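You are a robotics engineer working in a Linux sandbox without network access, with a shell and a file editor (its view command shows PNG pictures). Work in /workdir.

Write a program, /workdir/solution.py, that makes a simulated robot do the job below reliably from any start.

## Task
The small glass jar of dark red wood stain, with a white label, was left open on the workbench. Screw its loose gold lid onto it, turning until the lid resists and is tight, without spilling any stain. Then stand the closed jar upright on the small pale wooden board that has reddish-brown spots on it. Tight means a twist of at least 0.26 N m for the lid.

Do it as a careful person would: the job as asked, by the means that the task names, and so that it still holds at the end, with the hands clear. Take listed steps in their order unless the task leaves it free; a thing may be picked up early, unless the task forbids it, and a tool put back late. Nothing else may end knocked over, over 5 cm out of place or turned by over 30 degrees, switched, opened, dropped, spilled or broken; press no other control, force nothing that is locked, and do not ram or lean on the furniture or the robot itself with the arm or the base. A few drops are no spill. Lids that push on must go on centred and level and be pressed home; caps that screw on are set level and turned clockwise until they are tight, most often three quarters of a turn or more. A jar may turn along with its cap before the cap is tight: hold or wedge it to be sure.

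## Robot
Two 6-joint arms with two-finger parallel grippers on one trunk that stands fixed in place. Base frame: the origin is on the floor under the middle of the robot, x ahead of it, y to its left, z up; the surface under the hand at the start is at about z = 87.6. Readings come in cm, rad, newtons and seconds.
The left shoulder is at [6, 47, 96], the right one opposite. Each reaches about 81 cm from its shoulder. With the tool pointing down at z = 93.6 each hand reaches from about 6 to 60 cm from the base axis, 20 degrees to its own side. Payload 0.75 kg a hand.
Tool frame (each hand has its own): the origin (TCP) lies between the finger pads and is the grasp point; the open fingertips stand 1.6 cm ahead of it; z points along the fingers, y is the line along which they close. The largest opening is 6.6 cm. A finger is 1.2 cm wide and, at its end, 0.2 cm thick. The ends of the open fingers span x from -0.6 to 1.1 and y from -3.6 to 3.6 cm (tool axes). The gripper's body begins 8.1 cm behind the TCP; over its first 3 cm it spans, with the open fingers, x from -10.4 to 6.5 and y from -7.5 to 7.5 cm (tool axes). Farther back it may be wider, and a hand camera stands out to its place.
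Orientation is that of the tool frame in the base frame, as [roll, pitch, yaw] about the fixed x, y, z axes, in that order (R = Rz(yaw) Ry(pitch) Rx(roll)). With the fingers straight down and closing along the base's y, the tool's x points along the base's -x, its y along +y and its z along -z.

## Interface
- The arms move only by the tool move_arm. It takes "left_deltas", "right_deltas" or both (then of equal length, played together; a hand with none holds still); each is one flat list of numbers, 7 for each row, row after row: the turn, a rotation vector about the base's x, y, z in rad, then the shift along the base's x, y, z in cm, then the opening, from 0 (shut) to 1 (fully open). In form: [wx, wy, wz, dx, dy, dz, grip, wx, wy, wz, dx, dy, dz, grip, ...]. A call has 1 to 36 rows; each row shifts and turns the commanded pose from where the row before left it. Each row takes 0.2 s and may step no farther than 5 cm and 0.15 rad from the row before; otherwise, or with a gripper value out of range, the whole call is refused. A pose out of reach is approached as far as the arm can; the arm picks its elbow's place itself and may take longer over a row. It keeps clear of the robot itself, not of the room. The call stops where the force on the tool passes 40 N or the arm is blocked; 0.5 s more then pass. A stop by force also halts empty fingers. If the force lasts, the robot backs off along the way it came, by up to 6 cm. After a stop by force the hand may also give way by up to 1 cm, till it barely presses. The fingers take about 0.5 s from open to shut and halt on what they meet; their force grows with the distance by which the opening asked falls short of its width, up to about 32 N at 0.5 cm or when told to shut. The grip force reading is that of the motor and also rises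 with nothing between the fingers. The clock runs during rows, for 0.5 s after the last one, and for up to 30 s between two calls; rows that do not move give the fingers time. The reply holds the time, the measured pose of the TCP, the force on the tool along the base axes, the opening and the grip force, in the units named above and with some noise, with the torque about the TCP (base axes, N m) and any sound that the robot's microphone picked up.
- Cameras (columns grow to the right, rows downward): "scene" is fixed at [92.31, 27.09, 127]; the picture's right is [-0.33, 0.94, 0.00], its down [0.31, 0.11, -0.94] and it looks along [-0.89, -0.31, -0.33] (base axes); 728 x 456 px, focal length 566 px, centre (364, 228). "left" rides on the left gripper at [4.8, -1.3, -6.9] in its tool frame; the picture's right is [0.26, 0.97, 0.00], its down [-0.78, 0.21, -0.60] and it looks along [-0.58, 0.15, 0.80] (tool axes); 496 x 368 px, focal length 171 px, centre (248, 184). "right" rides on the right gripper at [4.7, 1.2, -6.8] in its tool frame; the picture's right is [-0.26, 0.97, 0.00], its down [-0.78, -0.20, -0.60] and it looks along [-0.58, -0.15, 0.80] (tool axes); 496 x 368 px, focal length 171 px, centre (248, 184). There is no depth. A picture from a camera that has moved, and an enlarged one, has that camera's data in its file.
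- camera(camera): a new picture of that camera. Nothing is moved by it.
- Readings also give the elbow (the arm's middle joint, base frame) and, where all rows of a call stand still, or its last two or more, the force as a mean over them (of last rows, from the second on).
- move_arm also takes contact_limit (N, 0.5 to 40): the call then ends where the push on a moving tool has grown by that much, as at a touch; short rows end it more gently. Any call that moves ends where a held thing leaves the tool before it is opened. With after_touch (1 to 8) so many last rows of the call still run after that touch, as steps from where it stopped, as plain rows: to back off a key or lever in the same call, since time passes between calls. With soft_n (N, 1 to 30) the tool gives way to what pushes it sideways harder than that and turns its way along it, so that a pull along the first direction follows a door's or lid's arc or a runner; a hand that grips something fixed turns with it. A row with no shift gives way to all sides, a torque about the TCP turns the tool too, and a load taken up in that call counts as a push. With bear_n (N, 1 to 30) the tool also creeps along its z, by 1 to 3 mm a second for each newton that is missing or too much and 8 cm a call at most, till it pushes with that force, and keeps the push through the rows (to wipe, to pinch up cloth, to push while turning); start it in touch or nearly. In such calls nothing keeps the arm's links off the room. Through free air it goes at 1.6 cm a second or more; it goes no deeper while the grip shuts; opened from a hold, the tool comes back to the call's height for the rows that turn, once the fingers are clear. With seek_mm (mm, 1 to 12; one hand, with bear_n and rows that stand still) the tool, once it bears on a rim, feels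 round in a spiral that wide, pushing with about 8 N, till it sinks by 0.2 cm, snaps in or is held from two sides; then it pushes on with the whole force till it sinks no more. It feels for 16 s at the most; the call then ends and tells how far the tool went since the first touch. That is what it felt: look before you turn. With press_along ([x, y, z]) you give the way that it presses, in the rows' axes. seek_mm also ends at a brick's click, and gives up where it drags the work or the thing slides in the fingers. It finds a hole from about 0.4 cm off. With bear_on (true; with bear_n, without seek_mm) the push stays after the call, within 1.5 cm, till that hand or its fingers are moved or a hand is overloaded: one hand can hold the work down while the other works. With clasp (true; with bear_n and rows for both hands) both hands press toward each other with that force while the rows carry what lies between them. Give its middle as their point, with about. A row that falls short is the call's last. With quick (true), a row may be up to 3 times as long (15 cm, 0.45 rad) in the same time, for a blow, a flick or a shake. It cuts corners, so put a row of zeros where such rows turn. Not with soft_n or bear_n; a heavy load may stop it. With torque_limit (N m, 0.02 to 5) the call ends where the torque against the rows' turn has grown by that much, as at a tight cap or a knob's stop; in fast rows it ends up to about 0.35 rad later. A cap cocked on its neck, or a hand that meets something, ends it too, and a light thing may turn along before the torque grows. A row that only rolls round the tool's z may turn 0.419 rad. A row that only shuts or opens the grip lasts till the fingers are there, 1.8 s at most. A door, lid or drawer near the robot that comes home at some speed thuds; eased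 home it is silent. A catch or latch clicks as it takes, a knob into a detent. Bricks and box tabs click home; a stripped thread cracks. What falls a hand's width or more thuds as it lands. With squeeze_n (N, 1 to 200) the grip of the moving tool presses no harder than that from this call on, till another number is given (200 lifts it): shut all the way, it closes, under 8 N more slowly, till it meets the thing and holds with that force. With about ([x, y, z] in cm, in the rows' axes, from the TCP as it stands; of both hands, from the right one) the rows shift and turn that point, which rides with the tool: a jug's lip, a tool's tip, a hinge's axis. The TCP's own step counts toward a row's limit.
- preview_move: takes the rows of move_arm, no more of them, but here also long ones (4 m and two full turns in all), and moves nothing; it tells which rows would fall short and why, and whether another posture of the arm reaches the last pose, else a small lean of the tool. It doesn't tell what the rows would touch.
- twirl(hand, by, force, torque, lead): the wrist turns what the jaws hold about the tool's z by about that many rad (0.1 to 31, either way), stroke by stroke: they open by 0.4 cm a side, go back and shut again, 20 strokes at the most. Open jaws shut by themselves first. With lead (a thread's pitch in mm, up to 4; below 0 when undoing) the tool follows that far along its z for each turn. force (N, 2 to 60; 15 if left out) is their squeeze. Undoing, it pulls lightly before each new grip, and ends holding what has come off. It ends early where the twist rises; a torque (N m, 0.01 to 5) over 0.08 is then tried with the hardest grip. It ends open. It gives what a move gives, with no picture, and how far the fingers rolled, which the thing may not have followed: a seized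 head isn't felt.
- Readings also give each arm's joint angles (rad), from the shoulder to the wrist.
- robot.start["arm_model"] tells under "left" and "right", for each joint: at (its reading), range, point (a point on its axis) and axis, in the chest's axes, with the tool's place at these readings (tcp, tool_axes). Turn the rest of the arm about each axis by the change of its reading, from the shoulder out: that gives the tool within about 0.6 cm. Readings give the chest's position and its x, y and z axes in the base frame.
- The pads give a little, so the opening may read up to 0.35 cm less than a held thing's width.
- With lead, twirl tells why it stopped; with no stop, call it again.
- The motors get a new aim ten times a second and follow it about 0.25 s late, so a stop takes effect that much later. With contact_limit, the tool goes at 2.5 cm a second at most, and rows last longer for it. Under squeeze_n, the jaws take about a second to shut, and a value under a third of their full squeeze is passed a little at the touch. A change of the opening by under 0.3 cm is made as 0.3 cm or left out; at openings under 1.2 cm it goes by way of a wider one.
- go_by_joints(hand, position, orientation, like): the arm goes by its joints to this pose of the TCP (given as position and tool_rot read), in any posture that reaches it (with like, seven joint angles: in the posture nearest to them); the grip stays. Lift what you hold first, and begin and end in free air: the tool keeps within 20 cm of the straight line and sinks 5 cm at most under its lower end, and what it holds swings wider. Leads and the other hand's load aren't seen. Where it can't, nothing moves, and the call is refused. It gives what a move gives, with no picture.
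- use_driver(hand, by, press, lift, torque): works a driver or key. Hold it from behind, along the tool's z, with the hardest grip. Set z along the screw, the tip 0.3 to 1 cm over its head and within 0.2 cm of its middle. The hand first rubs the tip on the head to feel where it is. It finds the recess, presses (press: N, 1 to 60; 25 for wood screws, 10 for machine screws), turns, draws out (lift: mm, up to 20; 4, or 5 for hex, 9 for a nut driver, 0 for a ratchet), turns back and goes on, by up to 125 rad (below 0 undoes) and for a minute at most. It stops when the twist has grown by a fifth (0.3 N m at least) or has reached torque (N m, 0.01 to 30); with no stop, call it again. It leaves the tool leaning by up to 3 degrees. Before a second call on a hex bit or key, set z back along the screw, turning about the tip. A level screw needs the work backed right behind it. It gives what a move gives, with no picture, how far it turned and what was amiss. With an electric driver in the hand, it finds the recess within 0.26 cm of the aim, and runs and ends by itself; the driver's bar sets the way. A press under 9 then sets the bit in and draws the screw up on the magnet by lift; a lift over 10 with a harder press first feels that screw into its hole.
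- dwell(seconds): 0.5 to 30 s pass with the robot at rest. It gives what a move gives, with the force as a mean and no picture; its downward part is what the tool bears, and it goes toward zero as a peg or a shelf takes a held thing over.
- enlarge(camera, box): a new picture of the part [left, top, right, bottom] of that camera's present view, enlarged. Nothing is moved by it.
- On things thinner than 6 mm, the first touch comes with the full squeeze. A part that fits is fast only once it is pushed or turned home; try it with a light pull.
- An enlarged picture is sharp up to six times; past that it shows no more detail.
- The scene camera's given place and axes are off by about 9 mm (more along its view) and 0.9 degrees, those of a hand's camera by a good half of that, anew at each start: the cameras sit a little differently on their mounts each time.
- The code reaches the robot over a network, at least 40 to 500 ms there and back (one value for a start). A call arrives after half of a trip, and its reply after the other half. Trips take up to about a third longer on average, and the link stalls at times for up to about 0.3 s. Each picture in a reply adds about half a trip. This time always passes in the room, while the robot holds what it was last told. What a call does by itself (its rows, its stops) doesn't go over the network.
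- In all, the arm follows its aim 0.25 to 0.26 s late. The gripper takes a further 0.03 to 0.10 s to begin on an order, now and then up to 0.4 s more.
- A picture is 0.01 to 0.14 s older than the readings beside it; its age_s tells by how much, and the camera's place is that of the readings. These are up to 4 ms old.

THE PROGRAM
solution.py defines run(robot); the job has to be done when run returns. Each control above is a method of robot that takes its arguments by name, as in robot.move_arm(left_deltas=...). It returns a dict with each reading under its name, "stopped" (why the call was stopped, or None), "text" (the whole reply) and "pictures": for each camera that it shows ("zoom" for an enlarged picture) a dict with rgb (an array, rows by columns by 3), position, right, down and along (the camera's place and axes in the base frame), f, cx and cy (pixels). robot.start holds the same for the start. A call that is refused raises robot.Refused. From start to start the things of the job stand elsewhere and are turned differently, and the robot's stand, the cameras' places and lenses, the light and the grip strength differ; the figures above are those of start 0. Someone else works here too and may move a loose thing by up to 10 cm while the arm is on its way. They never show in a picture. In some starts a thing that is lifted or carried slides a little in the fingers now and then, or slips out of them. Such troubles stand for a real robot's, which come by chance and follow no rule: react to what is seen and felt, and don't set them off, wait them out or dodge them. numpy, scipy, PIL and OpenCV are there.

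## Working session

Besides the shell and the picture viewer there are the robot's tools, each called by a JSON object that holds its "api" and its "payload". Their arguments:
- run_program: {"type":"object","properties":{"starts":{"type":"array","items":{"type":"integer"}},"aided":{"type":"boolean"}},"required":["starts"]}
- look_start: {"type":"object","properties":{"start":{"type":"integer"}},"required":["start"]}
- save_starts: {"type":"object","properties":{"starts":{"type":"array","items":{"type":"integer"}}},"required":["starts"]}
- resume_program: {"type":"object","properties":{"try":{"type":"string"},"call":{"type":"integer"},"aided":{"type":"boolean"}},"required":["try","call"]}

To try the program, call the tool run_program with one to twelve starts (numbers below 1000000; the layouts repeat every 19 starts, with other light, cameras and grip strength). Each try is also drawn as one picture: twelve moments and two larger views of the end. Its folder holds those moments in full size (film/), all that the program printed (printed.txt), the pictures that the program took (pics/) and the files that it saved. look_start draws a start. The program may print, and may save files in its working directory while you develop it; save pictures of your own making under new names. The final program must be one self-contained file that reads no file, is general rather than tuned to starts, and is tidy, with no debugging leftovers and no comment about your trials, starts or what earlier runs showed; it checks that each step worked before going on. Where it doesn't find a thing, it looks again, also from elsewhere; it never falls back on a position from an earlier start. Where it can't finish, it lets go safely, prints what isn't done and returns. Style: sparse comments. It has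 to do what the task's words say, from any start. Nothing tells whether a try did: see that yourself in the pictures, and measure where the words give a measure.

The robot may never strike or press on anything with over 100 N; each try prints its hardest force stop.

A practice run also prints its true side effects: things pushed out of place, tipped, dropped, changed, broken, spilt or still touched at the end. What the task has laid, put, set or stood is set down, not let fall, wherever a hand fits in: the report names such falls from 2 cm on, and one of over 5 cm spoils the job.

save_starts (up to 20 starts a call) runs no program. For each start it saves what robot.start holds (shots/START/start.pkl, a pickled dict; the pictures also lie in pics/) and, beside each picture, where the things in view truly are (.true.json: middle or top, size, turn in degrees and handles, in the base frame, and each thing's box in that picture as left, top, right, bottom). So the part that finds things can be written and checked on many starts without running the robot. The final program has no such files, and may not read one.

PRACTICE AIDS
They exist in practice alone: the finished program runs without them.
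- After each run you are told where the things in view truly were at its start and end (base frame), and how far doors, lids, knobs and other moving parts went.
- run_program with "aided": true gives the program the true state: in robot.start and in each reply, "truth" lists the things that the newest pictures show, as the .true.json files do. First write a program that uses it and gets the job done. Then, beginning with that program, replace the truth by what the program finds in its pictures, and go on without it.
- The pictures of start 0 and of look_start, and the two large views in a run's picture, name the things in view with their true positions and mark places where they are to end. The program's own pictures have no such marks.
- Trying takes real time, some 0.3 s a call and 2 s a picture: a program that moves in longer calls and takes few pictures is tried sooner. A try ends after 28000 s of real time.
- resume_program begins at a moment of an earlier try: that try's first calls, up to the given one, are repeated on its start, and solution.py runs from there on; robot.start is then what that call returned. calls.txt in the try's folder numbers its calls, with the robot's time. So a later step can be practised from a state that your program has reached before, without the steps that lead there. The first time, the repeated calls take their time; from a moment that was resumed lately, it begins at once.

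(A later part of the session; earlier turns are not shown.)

```bash
cd /workdir; cat src/d_job.py; cat src/z_dev.py src/dev_rec.py; cat build.sh
```

```text
RIGHT_LOOKS = [(30, -4, 16, 0, 90), (38, -14, 16, 15, 90), (36, -10, 15, -50, 90), (30, -12, 17, 50, 90),
               (32, -14, 23, -10, 90)]  # x, y, height, yaw, dip
LEFT_LOOKS = [(32, 24, 22, 0, 90), (41, 17, 16, 20, 90), (34, 6, 18, -50, 90), (33, 7, 18, -25, 60),
              (32, 10, 16, -15, 38)]
RIGHT_REST = (28, -24, 24, 0, 90)
JAR_IN_HAND = np.array([0.3, 0.0, 0.8])  # tool axes
HAND_CAMERA = np.array([5.5, -1.3, -9.3])  # tool axes; the lowest part of the left hand when it grips the jar
GRIP_HEIGHT = 5.2
CARRY_DIP, HOLD_DIP = 27, 14  # the flatter hand leaves room above the jar for the other
SEATED, CLOSED = 9.45, 9.15  # heights of the lid's top over the jar's foot
STROKE = 90
TIGHT = 0.47  # N m as read, which includes the wrist's own friction


class Again(Trouble):
    """A step that went wrong in a way that a new try can mend."""


def pose_of(x, y, height, yaw, dip):
    return attitude(yaw, dip), at((x, y), height)


def bearing(way):
    return np.degrees(np.arctan2(way[..., 1], way[..., 0]))


class Job:
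    def __init__(self, robot):
        readings = dict(robot.start)
        self.left, self.right = Arm(robot, readings, "left"), Arm(robot, readings, "right")
        self.scene = SceneCamera(robot)
        self.jar = self.lid = self.board = self.bench = None
        self.floor = 0.0  # what the jar stands on
        self.dip = CARRY_DIP
        self.lid_on = self.closed = self.placed = False

    def survey(self):
        """Calibrate the arms and find the things."""
        views = []
        for shift in (0, 3):
            self.left.move(*pose_of(*LEFT_LOOKS[0]))
            for arm, looks in ((self.right, RIGHT_LOOKS), (self.left, LEFT_LOOKS)):
                for x, y, height, yaw, dip in looks:
                    arm.move(*pose_of(x + shift, y - shift, height, yaw + 4 * shift, dip))
                    views.append(arm.look())
                if arm is self.right:
                    arm.move(*pose_of(*RIGHT_REST))
            if calibrate([*views, self.scene.look()], [self.left, self.right], self.scene):
                break
        else:
            raise Trouble("the cameras could not be calibrated")
        save_cal(self)  # DEV
        self.jar, self.lid, self.board = spot_jar(views), spot_lid(views), spot_board(views)
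        wood = Mosaic(views, 0, lambda plan: plan.wood)
        wood.image, wood.seen = (wood.image > 0.4).astype(np.float32), np.ones_like(wood.seen)
        self.bench = wood.places[::4, ::4][wood.ring(3.5, 4.6)[::4, ::4] > 0.9]
        if self.lid is None:
            self.find_lid()
            self.right.move(*pose_of(*RIGHT_REST))
        if self.board is None:
            self.board = self.search(self.left, spot_board, "board")

    def search(self, arm, spot, name, skip=0):
        """Look for a thing from where the hand is, then from other places."""
        looks = LEFT_LOOKS if arm is self.left else RIGHT_LOOKS
        for look in [None, *looks][skip:]:
            if look:
                R, p = arm.pose()
                arm.move(R, at(p, max(p[2] - BENCH, 18)))
                x, y, height, yaw, dip = look
                arm.move(*pose_of(x, y, max(height, 22), yaw, dip))
            found = spot([arm.look(), self.scene.look()])
            if found is not None:
                return found
        raise Trouble(f"the {name} was not found")

    def side_yaw(self, xy):
        return bearing(xy - self.left.shoulder[:2]) + 30

    def side_pose(self, xy, height, dip=None, back=0.0):
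        """The left hand's pose for a grip at this height on a jar at xy, or some way back from it."""
        yaw = self.side_yaw(xy)
        R = attitude(yaw, dip or self.dip)
        return R, at(xy, height) - R @ JAR_IN_HAND - back * heading(yaw)

    def measure_jar(self, arm, reach=1.0, free=2):
        """The middle of the jar's top as the hand's camera sees it, or None."""
        shape, edge, height = (LID_TOP, lid_edge, CLOSED) if self.lid_on else (RIM, rim_edge, JAR_H)
        guess = at(self.jar, self.floor + height)
        top, share = fit_outline([arm.look_at(guess, 3.2 + reach)], shape, edge, guess, free, reach)
        note("measure_jar", arm.side, top, share, truth("stain jar"))
        return top if share > 0.45 else None

    def find_jar(self):
        spot = (lambda views: spot_lid(views, self.floor + CLOSED)) if self.lid_on else spot_jar
        for attempt in range(4):
            if self.jar is None or attempt:
                self.jar = self.search(self.left, spot, "jar", skip=max(attempt - 1, 0))
            self.left.move(*self.side_pose(self.jar, self.floor + 16, 50, back=2))
            top = self.measure_jar(self.left)
            if top is not None:
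                self.jar = top[:2]
                return
        raise Trouble("the jar was not found standing upright")

    def grip_jar(self):
        self.find_jar()
        self.dip = CARRY_DIP
        self.left.go(*self.side_pose(self.jar, self.floor + 13.5, back=3))
        top = self.measure_jar(self.left, 0.6)
        if top is None:
            raise Again("the jar has been moved")
        across = heading(self.side_yaw(self.jar) + 90)[:2]
        self.jar = self.jar + across * ((top[:2] - self.jar) @ across)
        self.left.go(*self.side_pose(self.jar, self.floor + 7.9), within=0.15, speed=1.4)
        self.clasp_jar()

    def clasp_jar(self):
        self.left.go(*self.side_pose(self.jar, self.floor + GRIP_HEIGHT), within=0.2, speed=1.0)
        self.left.set_grip(0, squeeze=40)
        note("clasp", self.left.read("finger_gap"), self.left.read("finger_force"), look_truth(self, "stain jar"))
        if not self.left.holds(JAR_R):
            self.leave_jar()
            raise Again("the grip on the jar missed")

    def leave_jar(self):
        self.left.set_grip(1)
        R, p = self.left.pose()
        self.left.move(R, p + 2.7 * UP - 1.5 * heading(bearing(R[:, 2])), speed=1.0)
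        self.left.move(R, at(p, self.floor + 14) - 5 * heading(bearing(R[:, 2])))

    def carry_jar(self, goal, floor):
        """Carry the jar just over the bench, higher only over the board or the lid."""
        path = np.linspace(self.jar, goal, 40)
        poses = [self.side_pose(xy, 0) for xy in path]
        hand = np.array([(p + R @ HAND_CAMERA)[:2] for R, p in poses])
        near = (board_gap(path, self.board) < JAR_R + 2) | (self.dip == HOLD_DIP) & (board_gap(hand, self.board) < 3.5)
        if not self.lid_on:
            near |= np.linalg.norm(path - self.lid, axis=1) < JAR_R + LID_R + 1.5
        low, high = self.floor + 1.0, BOARD_H + 1.3
        stops = [(path[0], low), (goal, low)]
        if near.any():
            stops[1:] = [(path[near.argmax()], low), (path[near.argmax()], high), (goal, high)]
        for xy, height in stops:
            self.left.go(*self.side_pose(xy, height + GRIP_HEIGHT), within=0.25, speed=1.2)
            self.jar = self.jar_in_hand()
            note("carry", xy, height, self.left.read("finger_gap"), look_truth(self, "stain jar"))
            if not self.left.holds(JAR_R):
                self.floor = BOARD_H * (board_gap(self.jar, self.board) < 0)
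                self.leave_jar()
                raise Again("the jar slipped out of the hand")
        self.floor = floor

    def jar_in_hand(self):
        R, p = self.left.pose()
        return (p + R @ JAR_IN_HAND)[:2]

    def lower_jar(self):
        self.left.move(*self.side_pose(self.jar, self.floor + GRIP_HEIGHT - 0.3), speed=0.5, free=False)
        self.jar = self.jar_in_hand()
        note("lowered", self.left.pose()[1] - self.side_pose(self.jar, self.floor + GRIP_HEIGHT)[1], look_truth(self, "stain jar"))

    def room_to_work(self, xy, slack=0.0):
        """Whether a jar at xy is in the right hand's reach, with both hands clear of the board and the lid."""
        yaw = np.radians(self.side_yaw(xy))
        hand = xy - 10.3 * np.stack([np.cos(yaw), np.sin(yaw)], -1)
        return ((np.linalg.norm(xy - self.right.shoulder[:2], axis=-1) < 50 + slack)
                & (board_gap(xy, self.board) > 5.5 - slack) & (board_gap(hand, self.board) > 4.5 - slack)
                & (np.linalg.norm(xy - self.lid, axis=-1) > 9.5 - slack)
                & (np.linalg.norm(hand - self.lid, axis=-1) > 15 - slack))

    def hold_jar(self):
        """End with the left hand holding the jar down on the bench, where the right hand can work on it."""
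        if self.left.holds(JAR_R) and self.dip == HOLD_DIP:
            if self.lid_on or self.room_to_work(self.jar, 1.5):
                return
            self.right.move(*pose_of(*RIGHT_REST))
            self.leave_jar()
        self.grip_jar()
        if self.floor or not self.room_to_work(self.jar, 0.5):
            spots = self.bench[self.room_to_work(self.bench)]
            if not len(spots):
                raise Trouble("there is no free place on the bench that both hands reach")
            self.carry_jar(spots[np.linalg.norm(spots - self.jar, axis=1).argmin()], 0.0)
            self.lower_jar()
        self.left.set_grip(1)
        self.dip = HOLD_DIP
        self.clasp_jar()
        self.lower_jar()

    def measure_lid(self, reach=1.0):
        guess = at(self.lid, LID_H)
        top, share = fit_outline([self.right.look_at(guess, 3.2 + reach)], LID_TOP, lid_edge, guess, 2, reach)
        note("measure_lid", top, share, truth("lid"))
        if share > 0.4:
            self.lid = top[:2]
        return share > 0.4

    def lid_yaw(self):
        """Fingers across the line from the jar, so that they pass it by."""
        return 0 if self.jar is None else float(np.clip(bearing(self.lid - self.jar), -90, 50))

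    def find_lid(self):
        for attempt in range(4):
            if self.lid is None or attempt:
                self.lid = self.search(self.right, spot_lid, "lid", skip=max(attempt - 1, 0))
            self.right.move(attitude(self.lid_yaw()), at(self.lid, 13))
            if self.measure_lid():
                return
        raise Trouble("the lid was not found lying top up")

    def pick_lid(self):
        self.find_lid()
        if not self.room_to_work(self.jar, 1.5):
            raise Again("the lid lies too near to the jar")
        R = attitude(self.lid_yaw())
        self.right.go(R, at(self.lid, 4.2), speed=2.0)
        if not self.measure_lid(0.6):
            self.right.move(R, at(self.lid, 13))
            raise Again("the lid has been moved")
        self.right.move(R, at(self.lid, 3.0), speed=0.8)
        self.right.go(R, at(self.lid, TIP + 0.25), within=0.12, speed=0.8)
        self.right.set_grip(0, squeeze=40)
        note("picked", self.right.read("finger_gap"), self.right.read("finger_force"))
        self.right.move(R, at(self.lid, 13))
        self.check_lid_held()

    def check_lid_held(self):
        if not self.right.holds(LID_R):
            self.right.set_grip(1)
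            R, p = self.right.pose()
            self.right.move(R, at(p, 16))
            raise Again("the lid is not in the hand")

    def lid_in_hand(self):
        """The middle of the lid's top in the tool's axes."""
        R, p = self.right.pose()
        top, share = fit_outline([self.right.look_at(p, 4.2)], LID_TOP, lid_edge, p + R @ [0, 0, 0.4], 3, 0.6)
        note("lid in hand", R.T @ (top - p), share, truth("lid"))
        return R.T @ (top - p)

    def set_lid(self):
        """Set the lid level on the neck."""
        right, yaw = self.right, self.side_yaw(self.jar)
        right.move(attitude(yaw), at(self.jar, 13.3) + 4.7 * heading(yaw))
        self.check_lid_held()
        mouth = self.measure_jar(right, free=3)
        if mouth is None:
            raise Trouble("the mouth of the jar cannot be seen")
        self.jar = mouth[:2]
        R = attitude(yaw + STROKE / 2)
        right.go(R, at(mouth, JAR_H + 4.2), speed=2.0)
        self.check_lid_held()
        held = self.lid_in_hand()
        seat = at(mouth, SEATED) - R @ held
        for height in (2.6, 1.9, 1.35):
            right.move(R, seat + height * UP, speed=0.4)
            note("descent", right.pose()[1] - seat, np.degrees(right.pose()[0][:2, 2]))
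        self.check_lid_held()
        right.move(R, seat - 0.3 * UP, speed=0.3, free=False)
        note("seated", right.pose()[1] - seat, np.degrees(right.pose()[0][:2, 2]), look_truth(self, "lid"), truth("stain jar"))
        if right.pose()[1][2] > seat[2] + 0.3:
            right.rows(right.rest(3), bear_n=6, seek_mm=4)
            note("sought", right.pose()[1] - seat, np.degrees(right.pose()[0][:2, 2]), look_truth(self, "lid"), truth("stain jar"))
        if right.pose()[1][2] > seat[2] + 0.3:
            raise Trouble("the lid does not go onto the neck")
        self.lid_on = True

    def regrip_lid(self, height):
        right = self.right
        right.set_grip(0.92)
        pose = attitude(self.side_yaw(self.jar) + STROKE / 2), at(self.jar, height + 0.3)
        right.go(*pose, within=0.12)
        top, share = fit_outline([right.look_at(pose[1], 4.2)], LID_TOP, lid_edge, at(self.jar, height), 3, 0.5)
        note("regrip", top - at(self.jar, height), top[2] - BENCH, share, truth("lid"), truth("stain jar"))
        right.set_grip(0)
        R, p = right.pose()
        right.move(R, p - 0.15 * UP, speed=0.5, free=False)

    def twist(self, angle, speed, **options):
        """Turn the lid clockwise by the last joint alone. Gives the angle turned, in degrees, and the torque."""
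        before = self.right.joints()[5]
        self.right.command(self.right.aim + [0, 0, 0, 0, 0, np.radians(angle)], speed, **options)
        return np.degrees(self.right.joints()[5] - before), float(self.right.read("ft_torque")[2])

    def screw(self):
        turned = 0.0
        for stroke in range(8):
            if stroke:
                self.regrip_lid(max(SEATED - turned / 900, CLOSED))
            angle, torque = self.twist(STROKE, 1.6, torque_limit=0.2)
            turned += angle
            note("stroke", angle, torque, self.right.pose()[1], np.degrees(self.right.pose()[0][:2, 2]), look_truth(self, "lid"), truth("stain jar"))
            if self.right.readings["stopped"]:
                break
        self.regrip_lid(CLOSED)
        for _ in range(14):
            angle, torque = self.twist(2, 1.0)
            turned += angle
            note("finish", turned, torque, self.left.read("ft_torque")[2], self.right.read("finger_gap"), look_truth(self, "lid"))
            if torque > TIGHT:
                self.closed = True
                break
        self.right.set_grip(1)
        R, p = self.right.pose()
        self.right.move(R, p + 4 * UP, speed=1.4)
        if not self.closed:
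            raise Trouble("the lid does not get tight")

    def close_jar(self):
        self.hold_jar()
        if not self.lid_on:
            self.pick_lid()
            self.set_lid()
        self.screw()

    def watch_board(self):
        views = [self.right.look_at(at(self.board[0], BOARD_H), 17), self.scene.look()]
        return spot_board(views, self.board)

    def stand_on_board(self):
        post = np.array([35.0, -16.0])
        R, p = self.right.pose()
        self.right.move(R, at((p[:2] + post) / 2, 19))
        self.right.move(attitude(bearing(self.board[0] - post)), at(post, 21))
        if not self.left.holds(JAR_R):
            self.grip_jar()
        self.board = self.watch_board() or self.board
        self.carry_jar(self.board[0], BOARD_H)
        self.board = self.watch_board() or self.board
        self.lower_jar()
        self.leave_jar()
        self.find_jar()
        note("final", self.jar - self.board[0])
        self.placed = True

    def let_go(self):
        pass


def persist(step, tries=6):
    for _ in range(tries):
        try:
            return step()
        except Again as trouble:
            reason = trouble
            note("again", trouble)
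    raise Trouble(reason)


def run(robot):
    job = Job(robot)
    try:
        job.survey()
        persist(job.close_jar)
        persist(job.stand_on_board)
    except (Trouble, robot.Refused) as trouble:
        job.let_go()
        print(f"Not done: {trouble}")


_run = run
def note(*a):
    f = lambda x: '%.2f' % x if isinstance(x, (float, np.floating)) or (isinstance(x, np.ndarray) and x.ndim == 0) else str(x)
    OUT.write('%d t%.0f ' % (len(REC.log) - 1, next(r['time'] for _, _, r in REC.log[::-1] if 'time' in r)) + ' '.join(map(f, a)) + '\n'); OUT.flush()
def truth(n):
    t = REC.T.get(n)
    return '' if t is None else '<%s %s tilt %s yaw %s>' % (n[-3:], t['centre'], t['tilt'], t['yaw'])
def look_truth(job, n):
    if not REC.T: return ''
    (job.right if n == 'lid' else job.left).look()
    return truth(n)
def save_cal(job):
    pickle.dump({'left': job.left.errors, 'right': job.right.errors, 'scene': job.scene.errors}, open('cal.pkl', 'wb'))
def run(robot):
    global REC, OUT
    REC, OUT = Rec(robot), open('out.txt', 'w')
    try: _run(REC)
    finally: REC.save()
import pickle, time
np.set_printoptions(precision=2, suppress=True, linewidth=200)
class Rec:
    def __init__(s, robot, base=None):
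        s._r = robot; s.start = robot.start; s.Refused = robot.Refused
        if base:
            s.start = {**pickle.load(open('/workdir/runs/%s/log.pkl' % base, 'rb'))[0][2], **{k: v for k, v in robot.start.items() if k != 'pictures'}}
        s.log = [('start', {}, s.start)]
        s.T = {t['name']: t for t in s.start.get('truth', [])}
    def __getattr__(s, name):
        def f(**k):
            r = getattr(s._r, name)(**k)
            s.log.append((name, k, r))
            for t in r.get('truth', []): s.T[t['name']] = t
            return r
        return f
    def note(s, tag, x): s.log.append(('note', tag, x))
    def save(s): pickle.dump(s.log, open('log.pkl', 'wb'))
def resume(robot, base):
    st = pickle.load(open('/workdir/runs/%s/log.pkl' % base, 'rb'))[0][2]; now = robot.start
    robot = Rec(robot); robot.start = st; robot.log = [('start', {}, st), ('dwell', {}, {k: v for k, v in now.items() if k != 'pictures'})]
    rd = dict(st); cal = pickle.load(open('/workdir/runs/%s/cal.pkl' % base, 'rb')); pickle.dump(cal, open('cal.pkl', 'wb'))
    L, R = Arm(robot, rd, 'left'), Arm(robot, rd, 'right'); S = SceneCamera(robot); rd.update(now)
    L.errors, R.errors, S.errors = cal['left'], cal['right'], cal['scene']
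    return robot, rd, L, R, S
cd /workdir/src; cat a_base.py b_cal.py c_see.py "$@" > ../solution.py
```

```bash
cd /workdir; cat src/b_cal.py src/c_see.py
```

```text
class Plan:
    """A picture laid flat on a level plane."""
    STEP, CORNER, SIZE = 0.1, np.array([15.0, -35.0]), (520, 800)

    def __init__(self, view, height=0.0):
        self.view = view
        place = np.column_stack([[self.STEP, 0, 0], [0, self.STEP, 0], at(self.CORNER, height) - view.t])
        lens = np.array([[view.f, 0, view.centre[0]], [0, view.f, view.centre[1]], [0, 0, 1]])
        H = lens @ view.R.T @ place
        self.rgb = cv2.warpPerspective(view.rgb, H, self.SIZE, flags=cv2.INTER_CUBIC | cv2.WARP_INVERSE_MAP)
        x, y = np.meshgrid(*map(np.arange, self.SIZE))
        self.seen = H[2, 0] * x + H[2, 1] * y + H[2, 2] > 1
        if view.on_arm:
            foot = (view.t[:2] - self.CORNER) / self.STEP
            self.seen &= np.hypot(x - foot[0], y - foot[1]) * self.STEP < 2.2 * (view.t[2] - BENCH)
        red, green, blue = np.moveaxis(self.rgb, -1, 0)
        self.wood = self.seen & (red > 60) & (red > 1.15 * blue) & (green > 0.5 * red)

    def grain(self):
        """The fine pattern of the wood, and where it is valid."""
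        mask = cv2.erode(self.wood.astype(np.float32), np.ones((7, 7)))
        level = np.log(np.maximum(self.rgb[..., 1], 0) + 10) * mask
        fine, coarse = (cv2.GaussianBlur(level, (0, 0), s) / (cv2.GaussianBlur(mask, (0, 0), s) + 1e-4) for s in (1.5, 10))
        return np.tanh((fine - coarse) / 0.03) * mask, mask

    def ray(self, x, y):
        return self.view.R.T @ (at(self.CORNER + self.STEP * np.array([x, y]), 0) - self.view.t)


def match_grain(first, second, search, half=18):
    """Places of like patches in two plans, each with the root of its sharpness matrix."""
    (A, mask_a), (B, mask_b) = first, second
    k = 2 if search > 6 else 1
    A, mask_a, B, mask_b, search, half = A[::k, ::k], mask_a[::k, ::k], B[::k, ::k], mask_b[::k, ::k], search // k, half // k
    both = cv2.blur(mask_a * mask_b, (2 * half + 1,) * 2)
    wide = half + search
    for y, x in itertools.product(*(range(wide + 1, n - wide - 1, 26 // k) for n in A.shape)):
        if both[y, x] < 0.97:
            continue
        fit = cv2.matchTemplate(B[y - wide:y + wide + 1, x - wide:x + wide + 1],
                                A[y - half:y + half + 1, x - half:x + half + 1], cv2.TM_CCOEFF_NORMED)
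        _, best, _, (u, v) = cv2.minMaxLoc(fit)
        if best < 0.65 or not (0 < u < 2 * search and 0 < v < 2 * search):
            continue
        w = fit[v - 1:v + 2, u - 1:u + 2].astype(float)
        cross = (w[2, 2] + w[0, 0] - w[0, 2] - w[2, 0]) / 4
        bend = -np.array([[w[1, 2] + w[1, 0] - 2 * w[1, 1], cross], [cross, w[2, 1] + w[0, 1] - 2 * w[1, 1]]])
        if np.linalg.eigvalsh(bend)[0] < 1e-4:
            continue
        du, dv = np.linalg.solve(bend, np.array([w[1, 2] - w[1, 0], w[2, 1] - w[0, 1]]) / 2)
        if max(abs(du), abs(dv)) < 1.5:
            root = np.linalg.cholesky(bend / (1.05 - best)).T / k
            yield (k * x, k * y), (k * (x + u - search + du), k * (y + v - search + dv)), root


class Fingertips:
    """The outline of the fingertips in a hand's pictures, which tells where its camera really sits."""

    def __init__(self, views):
        self.view = views[-1]
        self.mount = [np.mean(part, axis=0) for part in zip(*(v.mount for v in views))]
        self.image = np.percentile([v.rgb[..., 0] for v in views], 75, axis=0)
        lines = []
        for side in (-1, 1):
            near, far = np.array([0.8, self.view.gap / 2, TIP]), np.array([-0.18, self.view.gap / 2, TIP])
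            outer = near + [0, 0.19, 0]
            ends = [(near, far), (far, far + [-0.69, 0.19, -2]), (outer, outer + [0.41, 0.85, -2])]
            lines += list(np.array(ends) * [1, side, 1])
        self.lines = np.array(lines)
        self.found = None

    def outline(self, camera_turn, camera_shift):
        local = (self.lines - (self.mount[1] + camera_shift)[..., None, None, :]) @ (turn(camera_turn) @ self.mount[0])
        ends = local[..., :2] / local[..., 2:] * self.view.f + self.view.centre
        start, way = ends[..., :1, :], ends[..., 1:, :] - ends[..., :1, :]
        pixels = start + way * np.linspace(0.2, 0.85, 6)[:, None]
        return pixels, way[..., ::-1] * [1, -1] / np.linalg.norm(way, axis=-1, keepdims=True)

    def search(self):
        shifts = np.array(list(itertools.product(np.arange(-1.6, 1.6, 0.08), np.arange(-1.6, 1.6, 0.08),
                                                 np.arange(-2.1, 2.2, 0.15))))
        level = np.log(cv2.GaussianBlur(self.image, (0, 0), 0.8) + 30)
        pixels, normals = self.outline(np.zeros(3), shifts)
        pixels = pixels[..., ::2, :]
        step = np.abs(sample(level, pixels + 1.5 * normals) - sample(level, pixels - 1.5 * normals))
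        return shifts[step.sum((1, 2)).argmax()]

    def measure(self, errors):
        pixels, normals = self.outline(errors[9:12], errors[12:])
        offsets = np.arange(-4, 4.1, 0.25)
        profile = sample(self.image, pixels[..., None, :] + normals[..., None, :] * offsets[:, None])
        step = np.abs(profile[..., 4:] - profile[..., :-4])
        weight = np.maximum(step - 0.5 * step.max(-1, keepdims=True), 1e-9)
        self.found = pixels + normals * (weight @ offsets[2:-2] / weight.sum(-1))[..., None]
        self.clear = step.max(-1) > 10

    def misses(self, errors):
        pixels, normals = self.outline(errors[9:12], errors[12:])
        return (((self.found - pixels) * normals).sum(-1) * self.clear).ravel()


def soften(misses):
    return misses / (1 + (misses ** 2).sum(-1, keepdims=True)) ** 0.35


def calibrate(views, arms, scene):
    """Fit the errors of both arms and all cameras so that the pictures agree. Tells whether they do."""
    owners = [*arms, scene]
    spread = np.r_[np.tile([0.012, 0.012, 0.012, 0.06, 0.05, 0.06] + [1.2] * 3 + [0.008] * 3 + [0.7] * 3, 2),
                   [0.012] * 3 + [0.8] * 3]
    tips = [Fingertips([v for v in views if v.owner is arm]) for arm in arms]
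    for arm, tip in zip(arms, tips):
        arm.errors[12:] = tip.search()
    owner_of = np.array([owners.index(v.owner) for v in views])
    heights = np.array([v.given_t[2] - BENCH for v in views])

    def patch_misses(x):
        errors = np.split(x, [15, 30])
        R, t = map(np.array, zip(*(v.pose(errors[k]) for v, k in zip(views, owner_of))))
        way = np.einsum("npij,npj->npi", R[pairs], rays)
        spots = t[pairs, :2] + way[..., :2] * (BENCH - t[pairs, 2:]) / way[..., 2:]
        scale = np.mean((t[:, 2] - BENCH) / heights)
        return np.einsum("nij,nj->ni", roots, spots[:, 0] - spots[:, 1]) * 30 / scale

    def misses(x):
        errors = np.split(x, [15, 30])
        parts = [soften(patch_misses(x)), x / spread]
        for arm, tip, e in zip(arms, tips, errors):
            parts.append(12 * soften(tip.misses(e)[:, None]))
            parts.append(np.mean([arm.true_pose(v.q, e)[1] - v.tool[1] for v in views if v.owner is arm], 0) / 0.4)
        return np.concatenate([np.ravel(part) for part in parts])

    for search, across in ((20, False), (28, True), (8, True), (4, True)):
        for view in views:
            view.refresh()
        for arm, tip in zip(arms, tips):
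            tip.measure(arm.errors)
        plans = [Plan(view) for view in views]
        grains = [plan.grain() for plan in plans]
        found = [((i, j), (plans[i].ray(*a), plans[j].ray(*b)), root)
                 for i, j in itertools.combinations(range(len(views)), 2) if across or owner_of[i] == owner_of[j]
                 for a, b, root in match_grain(grains[i], grains[j], search)]
        if len(found) < 100:
            return False
        pairs, rays, roots = map(np.array, zip(*found))
        x = least_squares(misses, np.concatenate([o.errors for o in owners]), x_scale=spread, max_nfev=12, ftol=1e-4).x
        for owner, errors in zip(owners, np.split(x, [15, 30])):
            owner.errors = errors
    for view in views:
        view.refresh()
    good = owner_of[pairs[np.linalg.norm(patch_misses(x), axis=1) < 1]]
    counts = [np.sum(np.all(np.sort(good) == pair, axis=1)) for pair in ([0, 0], [1, 1], [0, 1])]
    tip_misses = [np.mean(tip.clear.ravel() & (np.abs(tip.misses(arm.errors)) < 0.8)) for arm, tip in zip(arms, tips)]
    return min(counts) >= 40 and min(tip_misses) > 0.7


def tints(rgb):
    """How golden (below zero: red), how pale and how blue a colour is. Light and shade hardly change them."""
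    level = np.log(np.maximum(rgb, 0) + 8)
    pale, blue = level[..., 1] - level[..., 0], level[..., 2] - level[..., 0]
    return pale - 0.25 * blue, pale, blue


class Mosaic:
    """A feature of several pictures, averaged on a level plane."""

    def __init__(self, views, height, feature, darkest=45):
        total = count = 0
        for view in views:
            plan = Plan(view, height)
            valid = plan.seen & (plan.rgb[..., 0] > darkest)
            total, count = total + feature(plan) * valid, count + valid
        self.seen = (count > 0).astype(np.float32)[::2, ::2]
        self.image = (total / np.maximum(count, 1)).astype(np.float32)[::2, ::2]
        self.x, self.y = np.meshgrid(*[np.arange(-50, 51) * 2 * Plan.STEP] * 2)
        self.places = Plan.CORNER + 2 * Plan.STEP * np.indices(self.image.shape).transpose(1, 2, 0)[..., ::-1]

    def mean(self, shape, least=0.5):
        """The mean under a shape laid at each place, NaN where too little of it is seen."""
        kernel = shape.astype(np.float32) / shape.sum()
        total, share = (cv2.filter2D(a, -1, kernel, borderType=cv2.BORDER_CONSTANT) for a in (self.image, self.seen))
        return np.where(share > least, total / np.maximum(share, 1e-3), np.nan)

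    def ring(self, inner, outer, least=0.5):
        return self.mean((np.hypot(self.x, self.y) >= inner) & (np.hypot(self.x, self.y) < outer), least)

    def peak(self, score):
        score = np.nan_to_num(score, nan=-np.inf)
        return score.max(), self.places.reshape(-1, 2)[score.argmax()]


def above_wood(tint, span):
    """A feature that tells, from 0 to 1, how far a tint lies beyond that of the bench."""
    def feature(plan):
        value = tints(plan.rgb)[tint]
        usual = np.median(value[plan.wood]) if plan.wood.any() else 0
        return np.clip((value - usual) / span, 0, 1)
    return feature


def spot_lid(views, height=LID_H):
    gold = Mosaic(views, height, above_wood(0, 0.09))
    score, xy = gold.peak(gold.ring(0, 2.3, 0.6) - gold.ring(2.8, 3.8, 0.4))
    note("spot_lid", xy, score)
    return xy if score > 0.4 else None


def spot_jar(views):
    red = Mosaic(views, JAR_H, lambda plan: np.clip(-0.6 - 4 * tints(plan.rgb)[0], 0, 1), darkest=22)
    score, xy = red.peak(red.ring(1.9, NECK_R, 0.6) - 0.6 * red.ring(2.6, 3.3, 0.4) - 0.4 * red.ring(4.5, 5.5, 0.2))
    note("spot_jar", xy, score)
    return xy if score > 0.35 else None


def spot_board(views, last=None):
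    """The middle and yaw of the pale board: the one with red spots, or the one near where it last was."""
    pale = Mosaic(views, BOARD_H, above_wood(1, 0.08), darkest=70)
    if last is None:
        penalty = Mosaic(views, BOARD_H, above_wood(0, -0.15), darkest=70).ring(0, 2.5)
        penalty = np.where(penalty > 0.08, 0, np.nan)
    else:
        penalty = np.linalg.norm(pale.places - last[0], axis=-1)
        penalty = np.where(penalty < 13, 0.01 * penalty, np.nan)
    found = []
    for yaw in range(0, 180, 5):
        outside = board_gap(np.stack([pale.x, pale.y], -1), (0, yaw))
        score = pale.mean((outside < 0) & (outside > -1.5)) - pale.mean((outside > 0) & (outside < 1.5), 0.4)
        found.append((*pale.peak(score - penalty), yaw))
    score, xy, yaw = max(found, key=lambda item: item[0])
    note("spot_board", xy, yaw, score)
    return (xy, yaw) if score > 0.5 else None


def board_gap(xy, board):
    """How far outside the board's edge these places lie."""
    middle, yaw = board
    along, across = (np.abs((xy - middle) @ heading(yaw + quarter)[:2]) for quarter in (0, 90))
    return np.maximum(along - BOARD_L / 2, across - BOARD_W / 2)


def lathe(*profile):
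    """Points on a round surface with this profile of (radius, height)."""
    angles = np.radians(np.arange(0, 360, 3))
    return np.concatenate([np.c_[r * np.cos(angles), r * np.sin(angles), z + 0 * angles] for r, z in profile])


RIM = lathe((NECK_R, -0.05))
LID_TOP = lathe((2.5, -0.05))


def outline(view, points):
    """Which points lie on the outline of their picture, and its outward normals there."""
    pixels = view.project(points)
    hull = cv2.convexHull(pixels.astype(np.float32))[:, 0].astype(float)
    normals = (np.roll(hull, -1, 0) - hull)[:, ::-1] * [1, -1]
    normals /= np.linalg.norm(normals, axis=1, keepdims=True)
    beyond = pixels @ normals.T - (hull * normals).sum(1)
    chosen = np.flatnonzero(beyond.max(1) > -0.15)
    _, first = np.unique(np.round(pixels[chosen] / 4), axis=0, return_index=True)
    return chosen[first], normals[beyond[chosen[first]].argmax(1)]


def rim_edge(inner, outer):
    return (inner - outer) @ [1, -1.5, 0] / (8 + 0.1 * inner[..., 0]) * (tints(inner)[0] < -0.3)


def lid_edge(inner, outer):
    return np.clip(tints(inner)[0] - tints(outer)[0], 0, 0.2) * (inner[..., 0] > 45) / 0.05


def fit_outline(views, shape, edge, place, free=2, reach=1.0):
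    """Shift a shape along its first axes till its outline lies on the edges in the pictures.

    Gives its place and the share of the outline that was found there.
    """
    place = np.array(place, float)
    images = [cv2.GaussianBlur(view.rgb, (0, 0), 1) for view in views]
    for span in (reach, reach / 2, 0.3, 0.2):
        marks = []
        for view, image in zip(views, images):
            chosen, normals = outline(view, shape + place)
            pixels = view.project(shape[chosen] + place)
            scale = view.f / norm(place + shape.mean(0) - view.t)
            offsets = np.arange(-1, 1.001, 0.02) * max(span * scale, 3)
            line = pixels[:, None] + normals[:, None] * offsets[:, None]
            step = edge(*(sample(image, line + normals[:, None] * side) for side in (-2, 2))) * view.shows(line)
            nearby = np.abs(offsets - offsets[(step - 1e-3 * np.abs(offsets)).argmax(1), None]) < 4
            weight = np.maximum(step - 0.5 * step.max(1, keepdims=True), 1e-9) * nearby
            found = pixels + normals * (weight @ offsets / weight.sum(1))[:, None]
            marks.append((view, shape[chosen], found, normals / scale, step.max(1) > 1))
        start = place

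        def misses(shift):
            moved = start + np.r_[shift, np.zeros(3 - free)]
            parts = [((v.project(p + moved) - f) * n).sum(1)[clear] for v, p, f, n, clear in marks]
            return np.concatenate([*parts, 0.02 * shift])

        result = least_squares(misses, np.zeros(free), loss="cauchy", f_scale=span / 5)
        place = start + np.r_[result.x, np.zeros(3 - free)]
    fit_outline.marks = marks  # DEV
    return place, np.sum(np.abs(result.fun[:-free]) < 0.1) / sum(len(mark[1]) for mark in marks)
```

```bash
cd /workdir; ls runs; cat runs/011_start0/out.txt | cut -c1-220 | head -120
```

```text
002_start0
003_start0
003_start3
003_start7
004_start4
005_start0
005_start1
005_start2
005_start3
006_start0
006_start2
007_start0
008_start0
009_start0
010_start0
011_start0
011_start1
23 t25 spot_jar [35.2  5.8] 0.60
23 t25 spot_lid [ 38.6 -10. ] 0.72
23 t25 spot_board [36.6 19.8] 165 0.81
25 t57 measure_jar left [35.38  5.69 96.4 ] 0.97 <jar [35.5, 5.7, 92.0] tilt 0 yaw 47.0>
26 t58    go left [ 0.1  -0.01  0.08] [ 0.06  0.01 -0.23]
27 t58 measure_jar left [35.38  5.74 96.4 ] 0.72 <jar [35.5, 5.7, 92.0] tilt 0 yaw 47.0>
28 t60    go left [-0.    0.02 -0.22] [ 0.05  0.22 -0.38]
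29 t62    go left [ 0.02  0.19 -0.07] [ 0.15  0.23 -0.2 ]
31 t64 clasp 5.81 31.50 <jar [35.5, 5.9, 92.0] tilt 0 yaw 47.0>
32 t65    go left [ 0.01  0.06 -0.51] [ 0.56  0.16 -0.11]
33 t66    go left [0.1  0.08 0.04] [0.34 0.2  0.69]
34 t66 carry [35.4   5.73] 1.00 5.81 <jar [35.7, 5.8, 93.1] tilt 0 yaw 48.0>
35 t69    go left [-0.22 -0.02 -0.37] [-0.19  0.12 -0.46]
36 t70    go left [ 0.1  -0.05  0.1 ] [-0.03 -0.28  0.42]
37 t70 carry [31.  -3.8] 1.00 5.77 <jar [31.4, -3.9, 93.1] tilt 2 yaw 42.0>
39 t72 lowered [-0.    0.01 -0.02] <jar [31.3, -4.0, 92.1] tilt 2 yaw 42.0>
41 t75    go left [ 0.08 -0.07  0.29] [ 0.01 -0.19 -0.37]
43 t76 clasp 5.77 31.80 <jar [31.4, -4.1, 92.0] tilt 0 yaw 41.0>
45 t78 lowered [-0.    0.01  0.29] <jar [31.4, -4.1, 92.0] tilt 0 yaw 42.0>
47 t80 measure_lid [ 38.63 -10.11  89.1 ] 0.91 <lid [39.0, -10.0, 88.3] tilt 0 yaw -90.0>
48 t82    go right [-0.24 -0.07 -0.61] [-0.52  0.39  0.1 ]
49 t82 measure_lid [ 38.65 -10.11  89.1 ] 0.74 <lid [39.0, -10.0, 88.3] tilt 0 yaw -90.0>
51 t84    go right [0.01 0.02 0.3 ] [-0.09 -0.22 -0.09]
52 t86    go right [-0.01 -0.1  -0.16] [ 0.03 -0.13 -0.02]
53 t87    go right [0.02 0.06 0.22] [ 0.15 -0.17 -0.08]
54 t88    go right [0.   0.02 0.15] [ 0.15 -0.17 -0.07]
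55 t89 picked 4.88 32.00
58 t92 measure_jar right [31.13 -4.19 96.41] 0.97 <jar [31.4, -4.2, 92.0] tilt 0 yaw 42.0>
59 t95    go right [0.19 0.25 0.31] [ 0.62  0.95 -0.36]
60 t95 lid in hand [-0.01  0.01  0.52] 0.57 <lid [31.6, -3.9, 99.7] tilt 1 yaw -40.0>
61 t96 descent [0.04 0.12 2.14] [-0.63 -0.6 ]
62 t97 descent [-0.03 -0.06  0.89] [-0.51 -1.09]
63 t98 descent [0.01 0.03 0.74] [-0.38 -0.4 ]
65 t100 seated [-0.03 -0.02 -0.04] [0.05 0.02] <lid [31.4, -4.2, 96.3] tilt 0 yaw -39.0> <jar [31.4, -4.2, 92.0] tilt 0 yaw 42.0>
67 t105 stroke 90.52 0.12 [31.02 -4.32 98.16] [ 1.37 -2.09] <lid [31.3, -4.4, 97.0] tilt 2 yaw -129.0> <jar [31.4, -4.5, 92.8] tilt 2 yaw 34.0>
69 t109    go right [ 0.04 -0.04  0.08] [ 0.13 -0.02 -0.  ]
70 t109 regrip [-0.08 -0.12  0.13] 9.48 0.53 <lid [31.3, -4.3, 96.3] tilt 1 yaw -129.0> <jar [31.4, -4.4, 92.1] tilt 1 yaw 34.0>
74 t118 stroke 90.67 0.04 [31.08 -4.44 97.45] [ 0.81 -2.52] <lid [31.3, -4.4, 96.4] tilt 2 yaw 142.0> <jar [31.4, -4.5, 92.2] tilt 2 yaw 34.0>
76 t123    go right [ 0.08 -0.09  0.2 ] [ 0.17 -0.18  0.07]
77 t124    go right [-0.05 -0.06  0.13] [ 0.18 -0.19  0.15]
78 t124 regrip [-0.1  -0.1   0.04] 9.29 0.50 <lid [31.4, -4.3, 96.2] tilt 1 yaw 142.0> <jar [31.4, -4.4, 92.0] tilt 1 yaw 34.0>
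81 t132 stopped right stopped in row 17 (right hand): the torque grew by the amount asked; the commanded pose is now the measured on
82 t132 stroke 84.31 -0.33 [30.92 -4.42 97.38] [ 1.18 -2.37] <lid [31.3, -4.4, 96.2] tilt 2 yaw 59.0> <jar [31.3, -4.6, 92.2] tilt 2 yaw 34.0>
84 t136    go right [-0.07 -0.19  0.1 ] [-0.01  1.86  0.92]
85 t137    go right [0.25 0.05 0.07] [0.19 0.15 0.23]
86 t138    go right [ 0.01  0.1  -0.11] [-0.26 -0.11  0.37]
87 t138 regrip [-0.18 -0.22  0.13] 9.28 0.55 <lid [31.2, -4.4, 96.1] tilt 1 yaw 59.0> <jar [31.3, -4.5, 92.1] tilt 1 yaw 34.0>
91 t142 finish 266.25 0.33 -0.11 4.92 <lid [31.3, -4.3, 96.1] tilt 2 yaw 59.0>
93 t143 finish 268.18 0.36 -0.21 4.88 <lid [31.3, -4.3, 96.1] tilt 2 yaw 57.0>
95 t144 finish 270.29 0.47 -0.16 4.88 <lid [31.3, -4.3, 96.1] tilt 2 yaw 55.0>
97 t146 finish 272.18 0.40 -0.20 4.88 <lid [31.3, -4.3, 96.1] tilt 2 yaw 54.0>
99 t147 finish 273.98 0.50 -0.20 4.88 <lid [31.3, -4.3, 96.1] tilt 2 yaw 52.0>
105 t154 spot_board [36.6 20. ] 165 0.82
106 t160    go left [-0.23 -0.27 -0.29] [-0.1   0.56 -0.56]
107 t161    go left [-0.13 -0.09 -0.03] [-0.29  0.18 -0.12]
108 t161 carry [31.13 -4.19] 1.00 5.88 <jar [31.5, -4.5, 93.5] tilt 2 yaw 34.0>
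109 t165    go left [ 0.03 -0.07  1.11] [-0.17 -0.78 -0.09]
110 t166    go left [0.1  0.05 1.04] [-0.72 -1.26 -0.19]
111 t167    go left [ 0.15 -0.12  0.99] [-0.28 -1.71  0.2 ]
112 t168    go left [ 0.17 -0.15  0.95] [-0.3  -1.63 -0.08]
113 t169    go left [ 0.19 -0.16  0.92] [-0.59 -1.49 -0.05]
114 t170    go left [ 0.21 -0.16  0.91] [-0.85 -0.89 -0.15]
115 t170 carry [34.78 11.94] 1.00 5.00 <jar [35.6, 11.5, 92.0] tilt 0 yaw 50.0>
118 t175 again the jar slipped out of the hand
122 t178 measure_jar left [34.26 11.69 96.75] 0.26 <jar [35.6, 11.5, 92.0] tilt 0 yaw 50.0>
124 t178 spot_lid [63.8  3.6] 0.42
```

```bash
cd /workdir; cat dv.py; cat t_log.py; cat t_lead.py; cat t_sag3.py; cat shots/0/pics/*scene.true.json | head -c 2500; nproc
```

```text
import pickle, sys, glob, numpy as np
def core(parts):
    ns={'note':lambda *a:None}
    for p in parts: exec(compile(open('/workdir/src/'+p).read(),p,'exec'),ns)
    return ns
class Fake:
    def __init__(s,start): s.start=start
np.set_printoptions(precision=2,suppress=True,linewidth=220)
def replay(ns,run,upto=None):
    log=pickle.load(open(run+'/log.pkl','rb')); st=log[0][2]; rd=dict(st); f=Fake(st)
    A={h:ns['Arm'](f,rd,h) for h in('left','right')}; A['scene']=ns['SceneCamera'](f); V=[]; T={t['name']:t for t in st.get('truth',[])}
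    for i,(name,k,r) in enumerate(log):
        if name=='note': continue
        if 'left_position' in r: rd.update(r)
        for t in r.get('truth',[]): T[t['name']]=t
        if name in('camera','enlarge'):
            v=ns['View'](list(r['pictures'].values())[0],A[k['camera']]); v.T=dict(T); v.i=i; v.zoom=name=='enlarge'; v.name=k['camera']; V.append(v)
    return A,V,log
def draw_marks(mark,place,S=5,extra=None):
    import cv2
    v,p,f,n,clear=mark; px=v.project(p+place); c=(px.min(0)+px.max(0))/2; h=max((px.max(0)-px.min(0)).max()*.62,20); S=400/(2*h)
    M=np.array([[S,0,200-S*c[0]],[0,S,200-S*c[1]]]); im=np.clip(cv2.warpAffine(v.rgb,M,(400,400),flags=cv2.INTER_CUBIC),0,255).astype(np.uint8)
    for a,b,k in zip(px,f,clear):
        cv2.circle(im,tuple(np.round((a-c)*S+200).astype(int)),1,(0,255,255),-1)
        if k: cv2.circle(im,tuple(np.round((b-c)*S+200).astype(int)),1,(0,0,255),-1)
    return im
def load(run,parts=('a_base.py','b_cal.py','c_see.py'),calrun=None):
    ns=core(parts); A,V,log=replay(ns,run); cal=pickle.load(open((calrun or run)+'/cal.pkl','rb'))
    for h in A: A[h].errors=cal[h]
    for v in V: v.refresh()
    return ns,A,V,log
def unroll(ns,v,c,r0=1.5,r1=3.1):
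    a=np.radians(np.arange(0,360,.5)); r=np.arange(r0,r1,.01)
    P=c+np.stack([r[:,None]*np.cos(a),r[:,None]*np.sin(a),0*r[:,None]*a],-1)
    im=np.clip(ns['sample'](v.rgb,v.project(P))*1.4,0,255).astype(np.uint8); im[::20,::8]=(0,255,255); return im
from dv import *
log=pickle.load(open(sys.argv[1]+'/log.pkl','rb')); a=int(sys.argv[2]); b=int(sys.argv[3]); h=sys.argv[4]
for i,(n,k,r) in enumerate(log[a:b],a):
    if n=='note': print(i,k,r); continue
    if 'time' in r and h+'_position' in r: print(i,n,[x[0] for x in k if 'deltas' in x],r['time'],np.array(r[h+'_position']),np.array(r[h+'_joint angles'])[[0,1,3,4,5,6]].round(3).tolist(),r[h+'_force'],r[h+'_finger_gap'],r[h+'_finger_force'],r.get('stopped'))
from dv import *
ns=core(['a_base.py']); globals().update(ns)
run,h=sys.argv[1:3]
log=pickle.load(open(run+'/log.pkl','rb')); st=log[0][2]; rd=dict(st); a=Arm(Fake(st),rd,h)
R,p=a.read_pose(); q0=a.joints(); np.set_printoptions(precision=1,floatmode='fixed',sign=' ')
for i,(n,k,r) in enumerate(log):
    if n=='move_arm':
        rd.update(r)
        if h+'_deltas' in k:
            for row in np.reshape(k[h+'_deltas'],(-1,7)): R=turn(row[:3])@R; p=p+row[3:6]
            q=a.joints(); aim=a.solve(R,p,q)[0]
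            print(i,len(k[h+'_deltas'])//7,'moved',' '.join('%7.1f'%x for x in 1000*(q-q0)),' lead',' '.join('%6.1f'%x for x in 1000*(aim-q)))
        q0=a.joints()
from dv import *
ns=core(['a_base.py']); globals().update(ns)
np.set_printoptions(precision=2,suppress=True,linewidth=200)
def data(run,h):
    log=pickle.load(open(run+'/log.pkl','rb')); st=log[0][2]; rd=dict(st); a=Arm(Fake(st),rd,h)
    R,p=a.read_pose(); R0=R; q0=a.joints(); out=[]; J0=None
    for i,(n,k,r) in enumerate([('',{},{})]+log):
        if n=='move_arm' or i==0:
            rd.update(r)
            if h+'_deltas' in k or i==0:
                if r.get('stopped'): break
                D=np.reshape(k.get(h+'_deltas',[0]*7),(-1,7))
                for row in D: R=turn(row[:3])@R; p=p+row[3:6]
                q=a.joints()
                Rq,pq,(ax,pt)=a.chain(q); g=np.array([0,0,-1.]); J=np.c_[ax,np.cross(ax,pq-pt)].T
                if i==0: J0=J
                if D[0,6]>0.5 and np.abs(D[:,:6]).sum()>0:
                    F=np.array([[ax[j]@np.cross(v,g) for v in (pq-pt[j],Rq[:,0],Rq[:,2],(pt[4]-pt[j])*(j<3),(pt[2]-pt[j])*(j<2))] for j in range(6)])
                    B=np.eye(6); B[:3,:3]=R@R0.T
                    out.append((q,F,np.where(abs(q-q0)>.004,np.sign(q-q0),0),np.linalg.inv(J)@B@J0,a.solve(R,p,q)[0]-q))
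            q0=a.joints()
    return out
sets=[data(run,h) for run in sys.argv[1:] for h in('right','left')]
F,S,M,L=(np.array([d[k] for D in sets for d in D]) for k in (1,2,3,4)); I=np.array([i for i,D in enumerate(sets) for d in D]); L=L*1000
for mode in('none','const','grav'):
  def res(x):
    b=x[:6]; off=x[6:12]; c=x[12:18]; w=np.r_[x[18:21],1,x[21]]
    sag={'none':0,'const':c,'grav':c*(F@w)}[mode]
    return np.r_[((L+M@off-sag-b*S)*np.abs(S)/[1,3,2,1,1,1]).ravel(),x[6:12]/50,x[12:18]/20,x[18:]/10]
  r=least_squares(res,np.r_[np.zeros(12),0,-.3,-.5,-1,-1,-1,.5,0,-5,0],loss='soft_l1',f_scale=2); x=r.x; e=r.fun[:6*len(L)].reshape(-1,6)*[1,3,2,1,1,1]
  print(mode,len(L),'b',x[:6].round(1),'initial lead',x[6:12].round(1),'c',x[12:18].round(3),'m,x,z,e',x[18:].round(3),'rms',np.sqrt((e**2).sum(0)/np.abs(S).sum(0)).round(1))
  if mode=='grav': s=x[12:18]*(F@np.r_[x[18:21],1,x[21]]); print('sag',s.mean(0),s.std(0))
{"time_s": 0.0, "things": [{"name": "stain jar", "centre": [35.5, 5.7, 92.0], "size": [6.0, 6.0, 8.8], "yaw": 47.0, "tilt": 0, "foot_top_z": [87.6, 96.4], "box": [331, 303, 382, 390]}, {"name": "maple blank", "centre": [36.3, 20.0, 88.6], "size": [7.0, 16.0, 2.0], "yaw": 74.0, "tilt": 0, "foot_top_z": [87.6, 89.6], "box": [410, 351, 532, 456]}, {"name": "lid", "centre": [39.0, -10.0, 88.3], "size": [5.1, 5.1, 1.5], "yaw": -90.0, "tilt": 0, "foot_top_z": [87.6, 89.1], "box": [208, 347, 251, 379]}, {"name": "felt rubbing block", "centre": [57.0, -16.0, 89.1], "size": [5.5, 3.5, 3.0], "yaw": -10.0, "tilt": 0, "foot_top_z": [87.6, 90.6], "box": [39, 406, 111, 456]}, {"name": "guitar neck", "centre": [63.0, 24.3, 89.1], "size": [64.6, 7.5, 3.0], "yaw": 90.0, "tilt": 0, "foot_top_z": [87.6, 90.6]}]}2
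```

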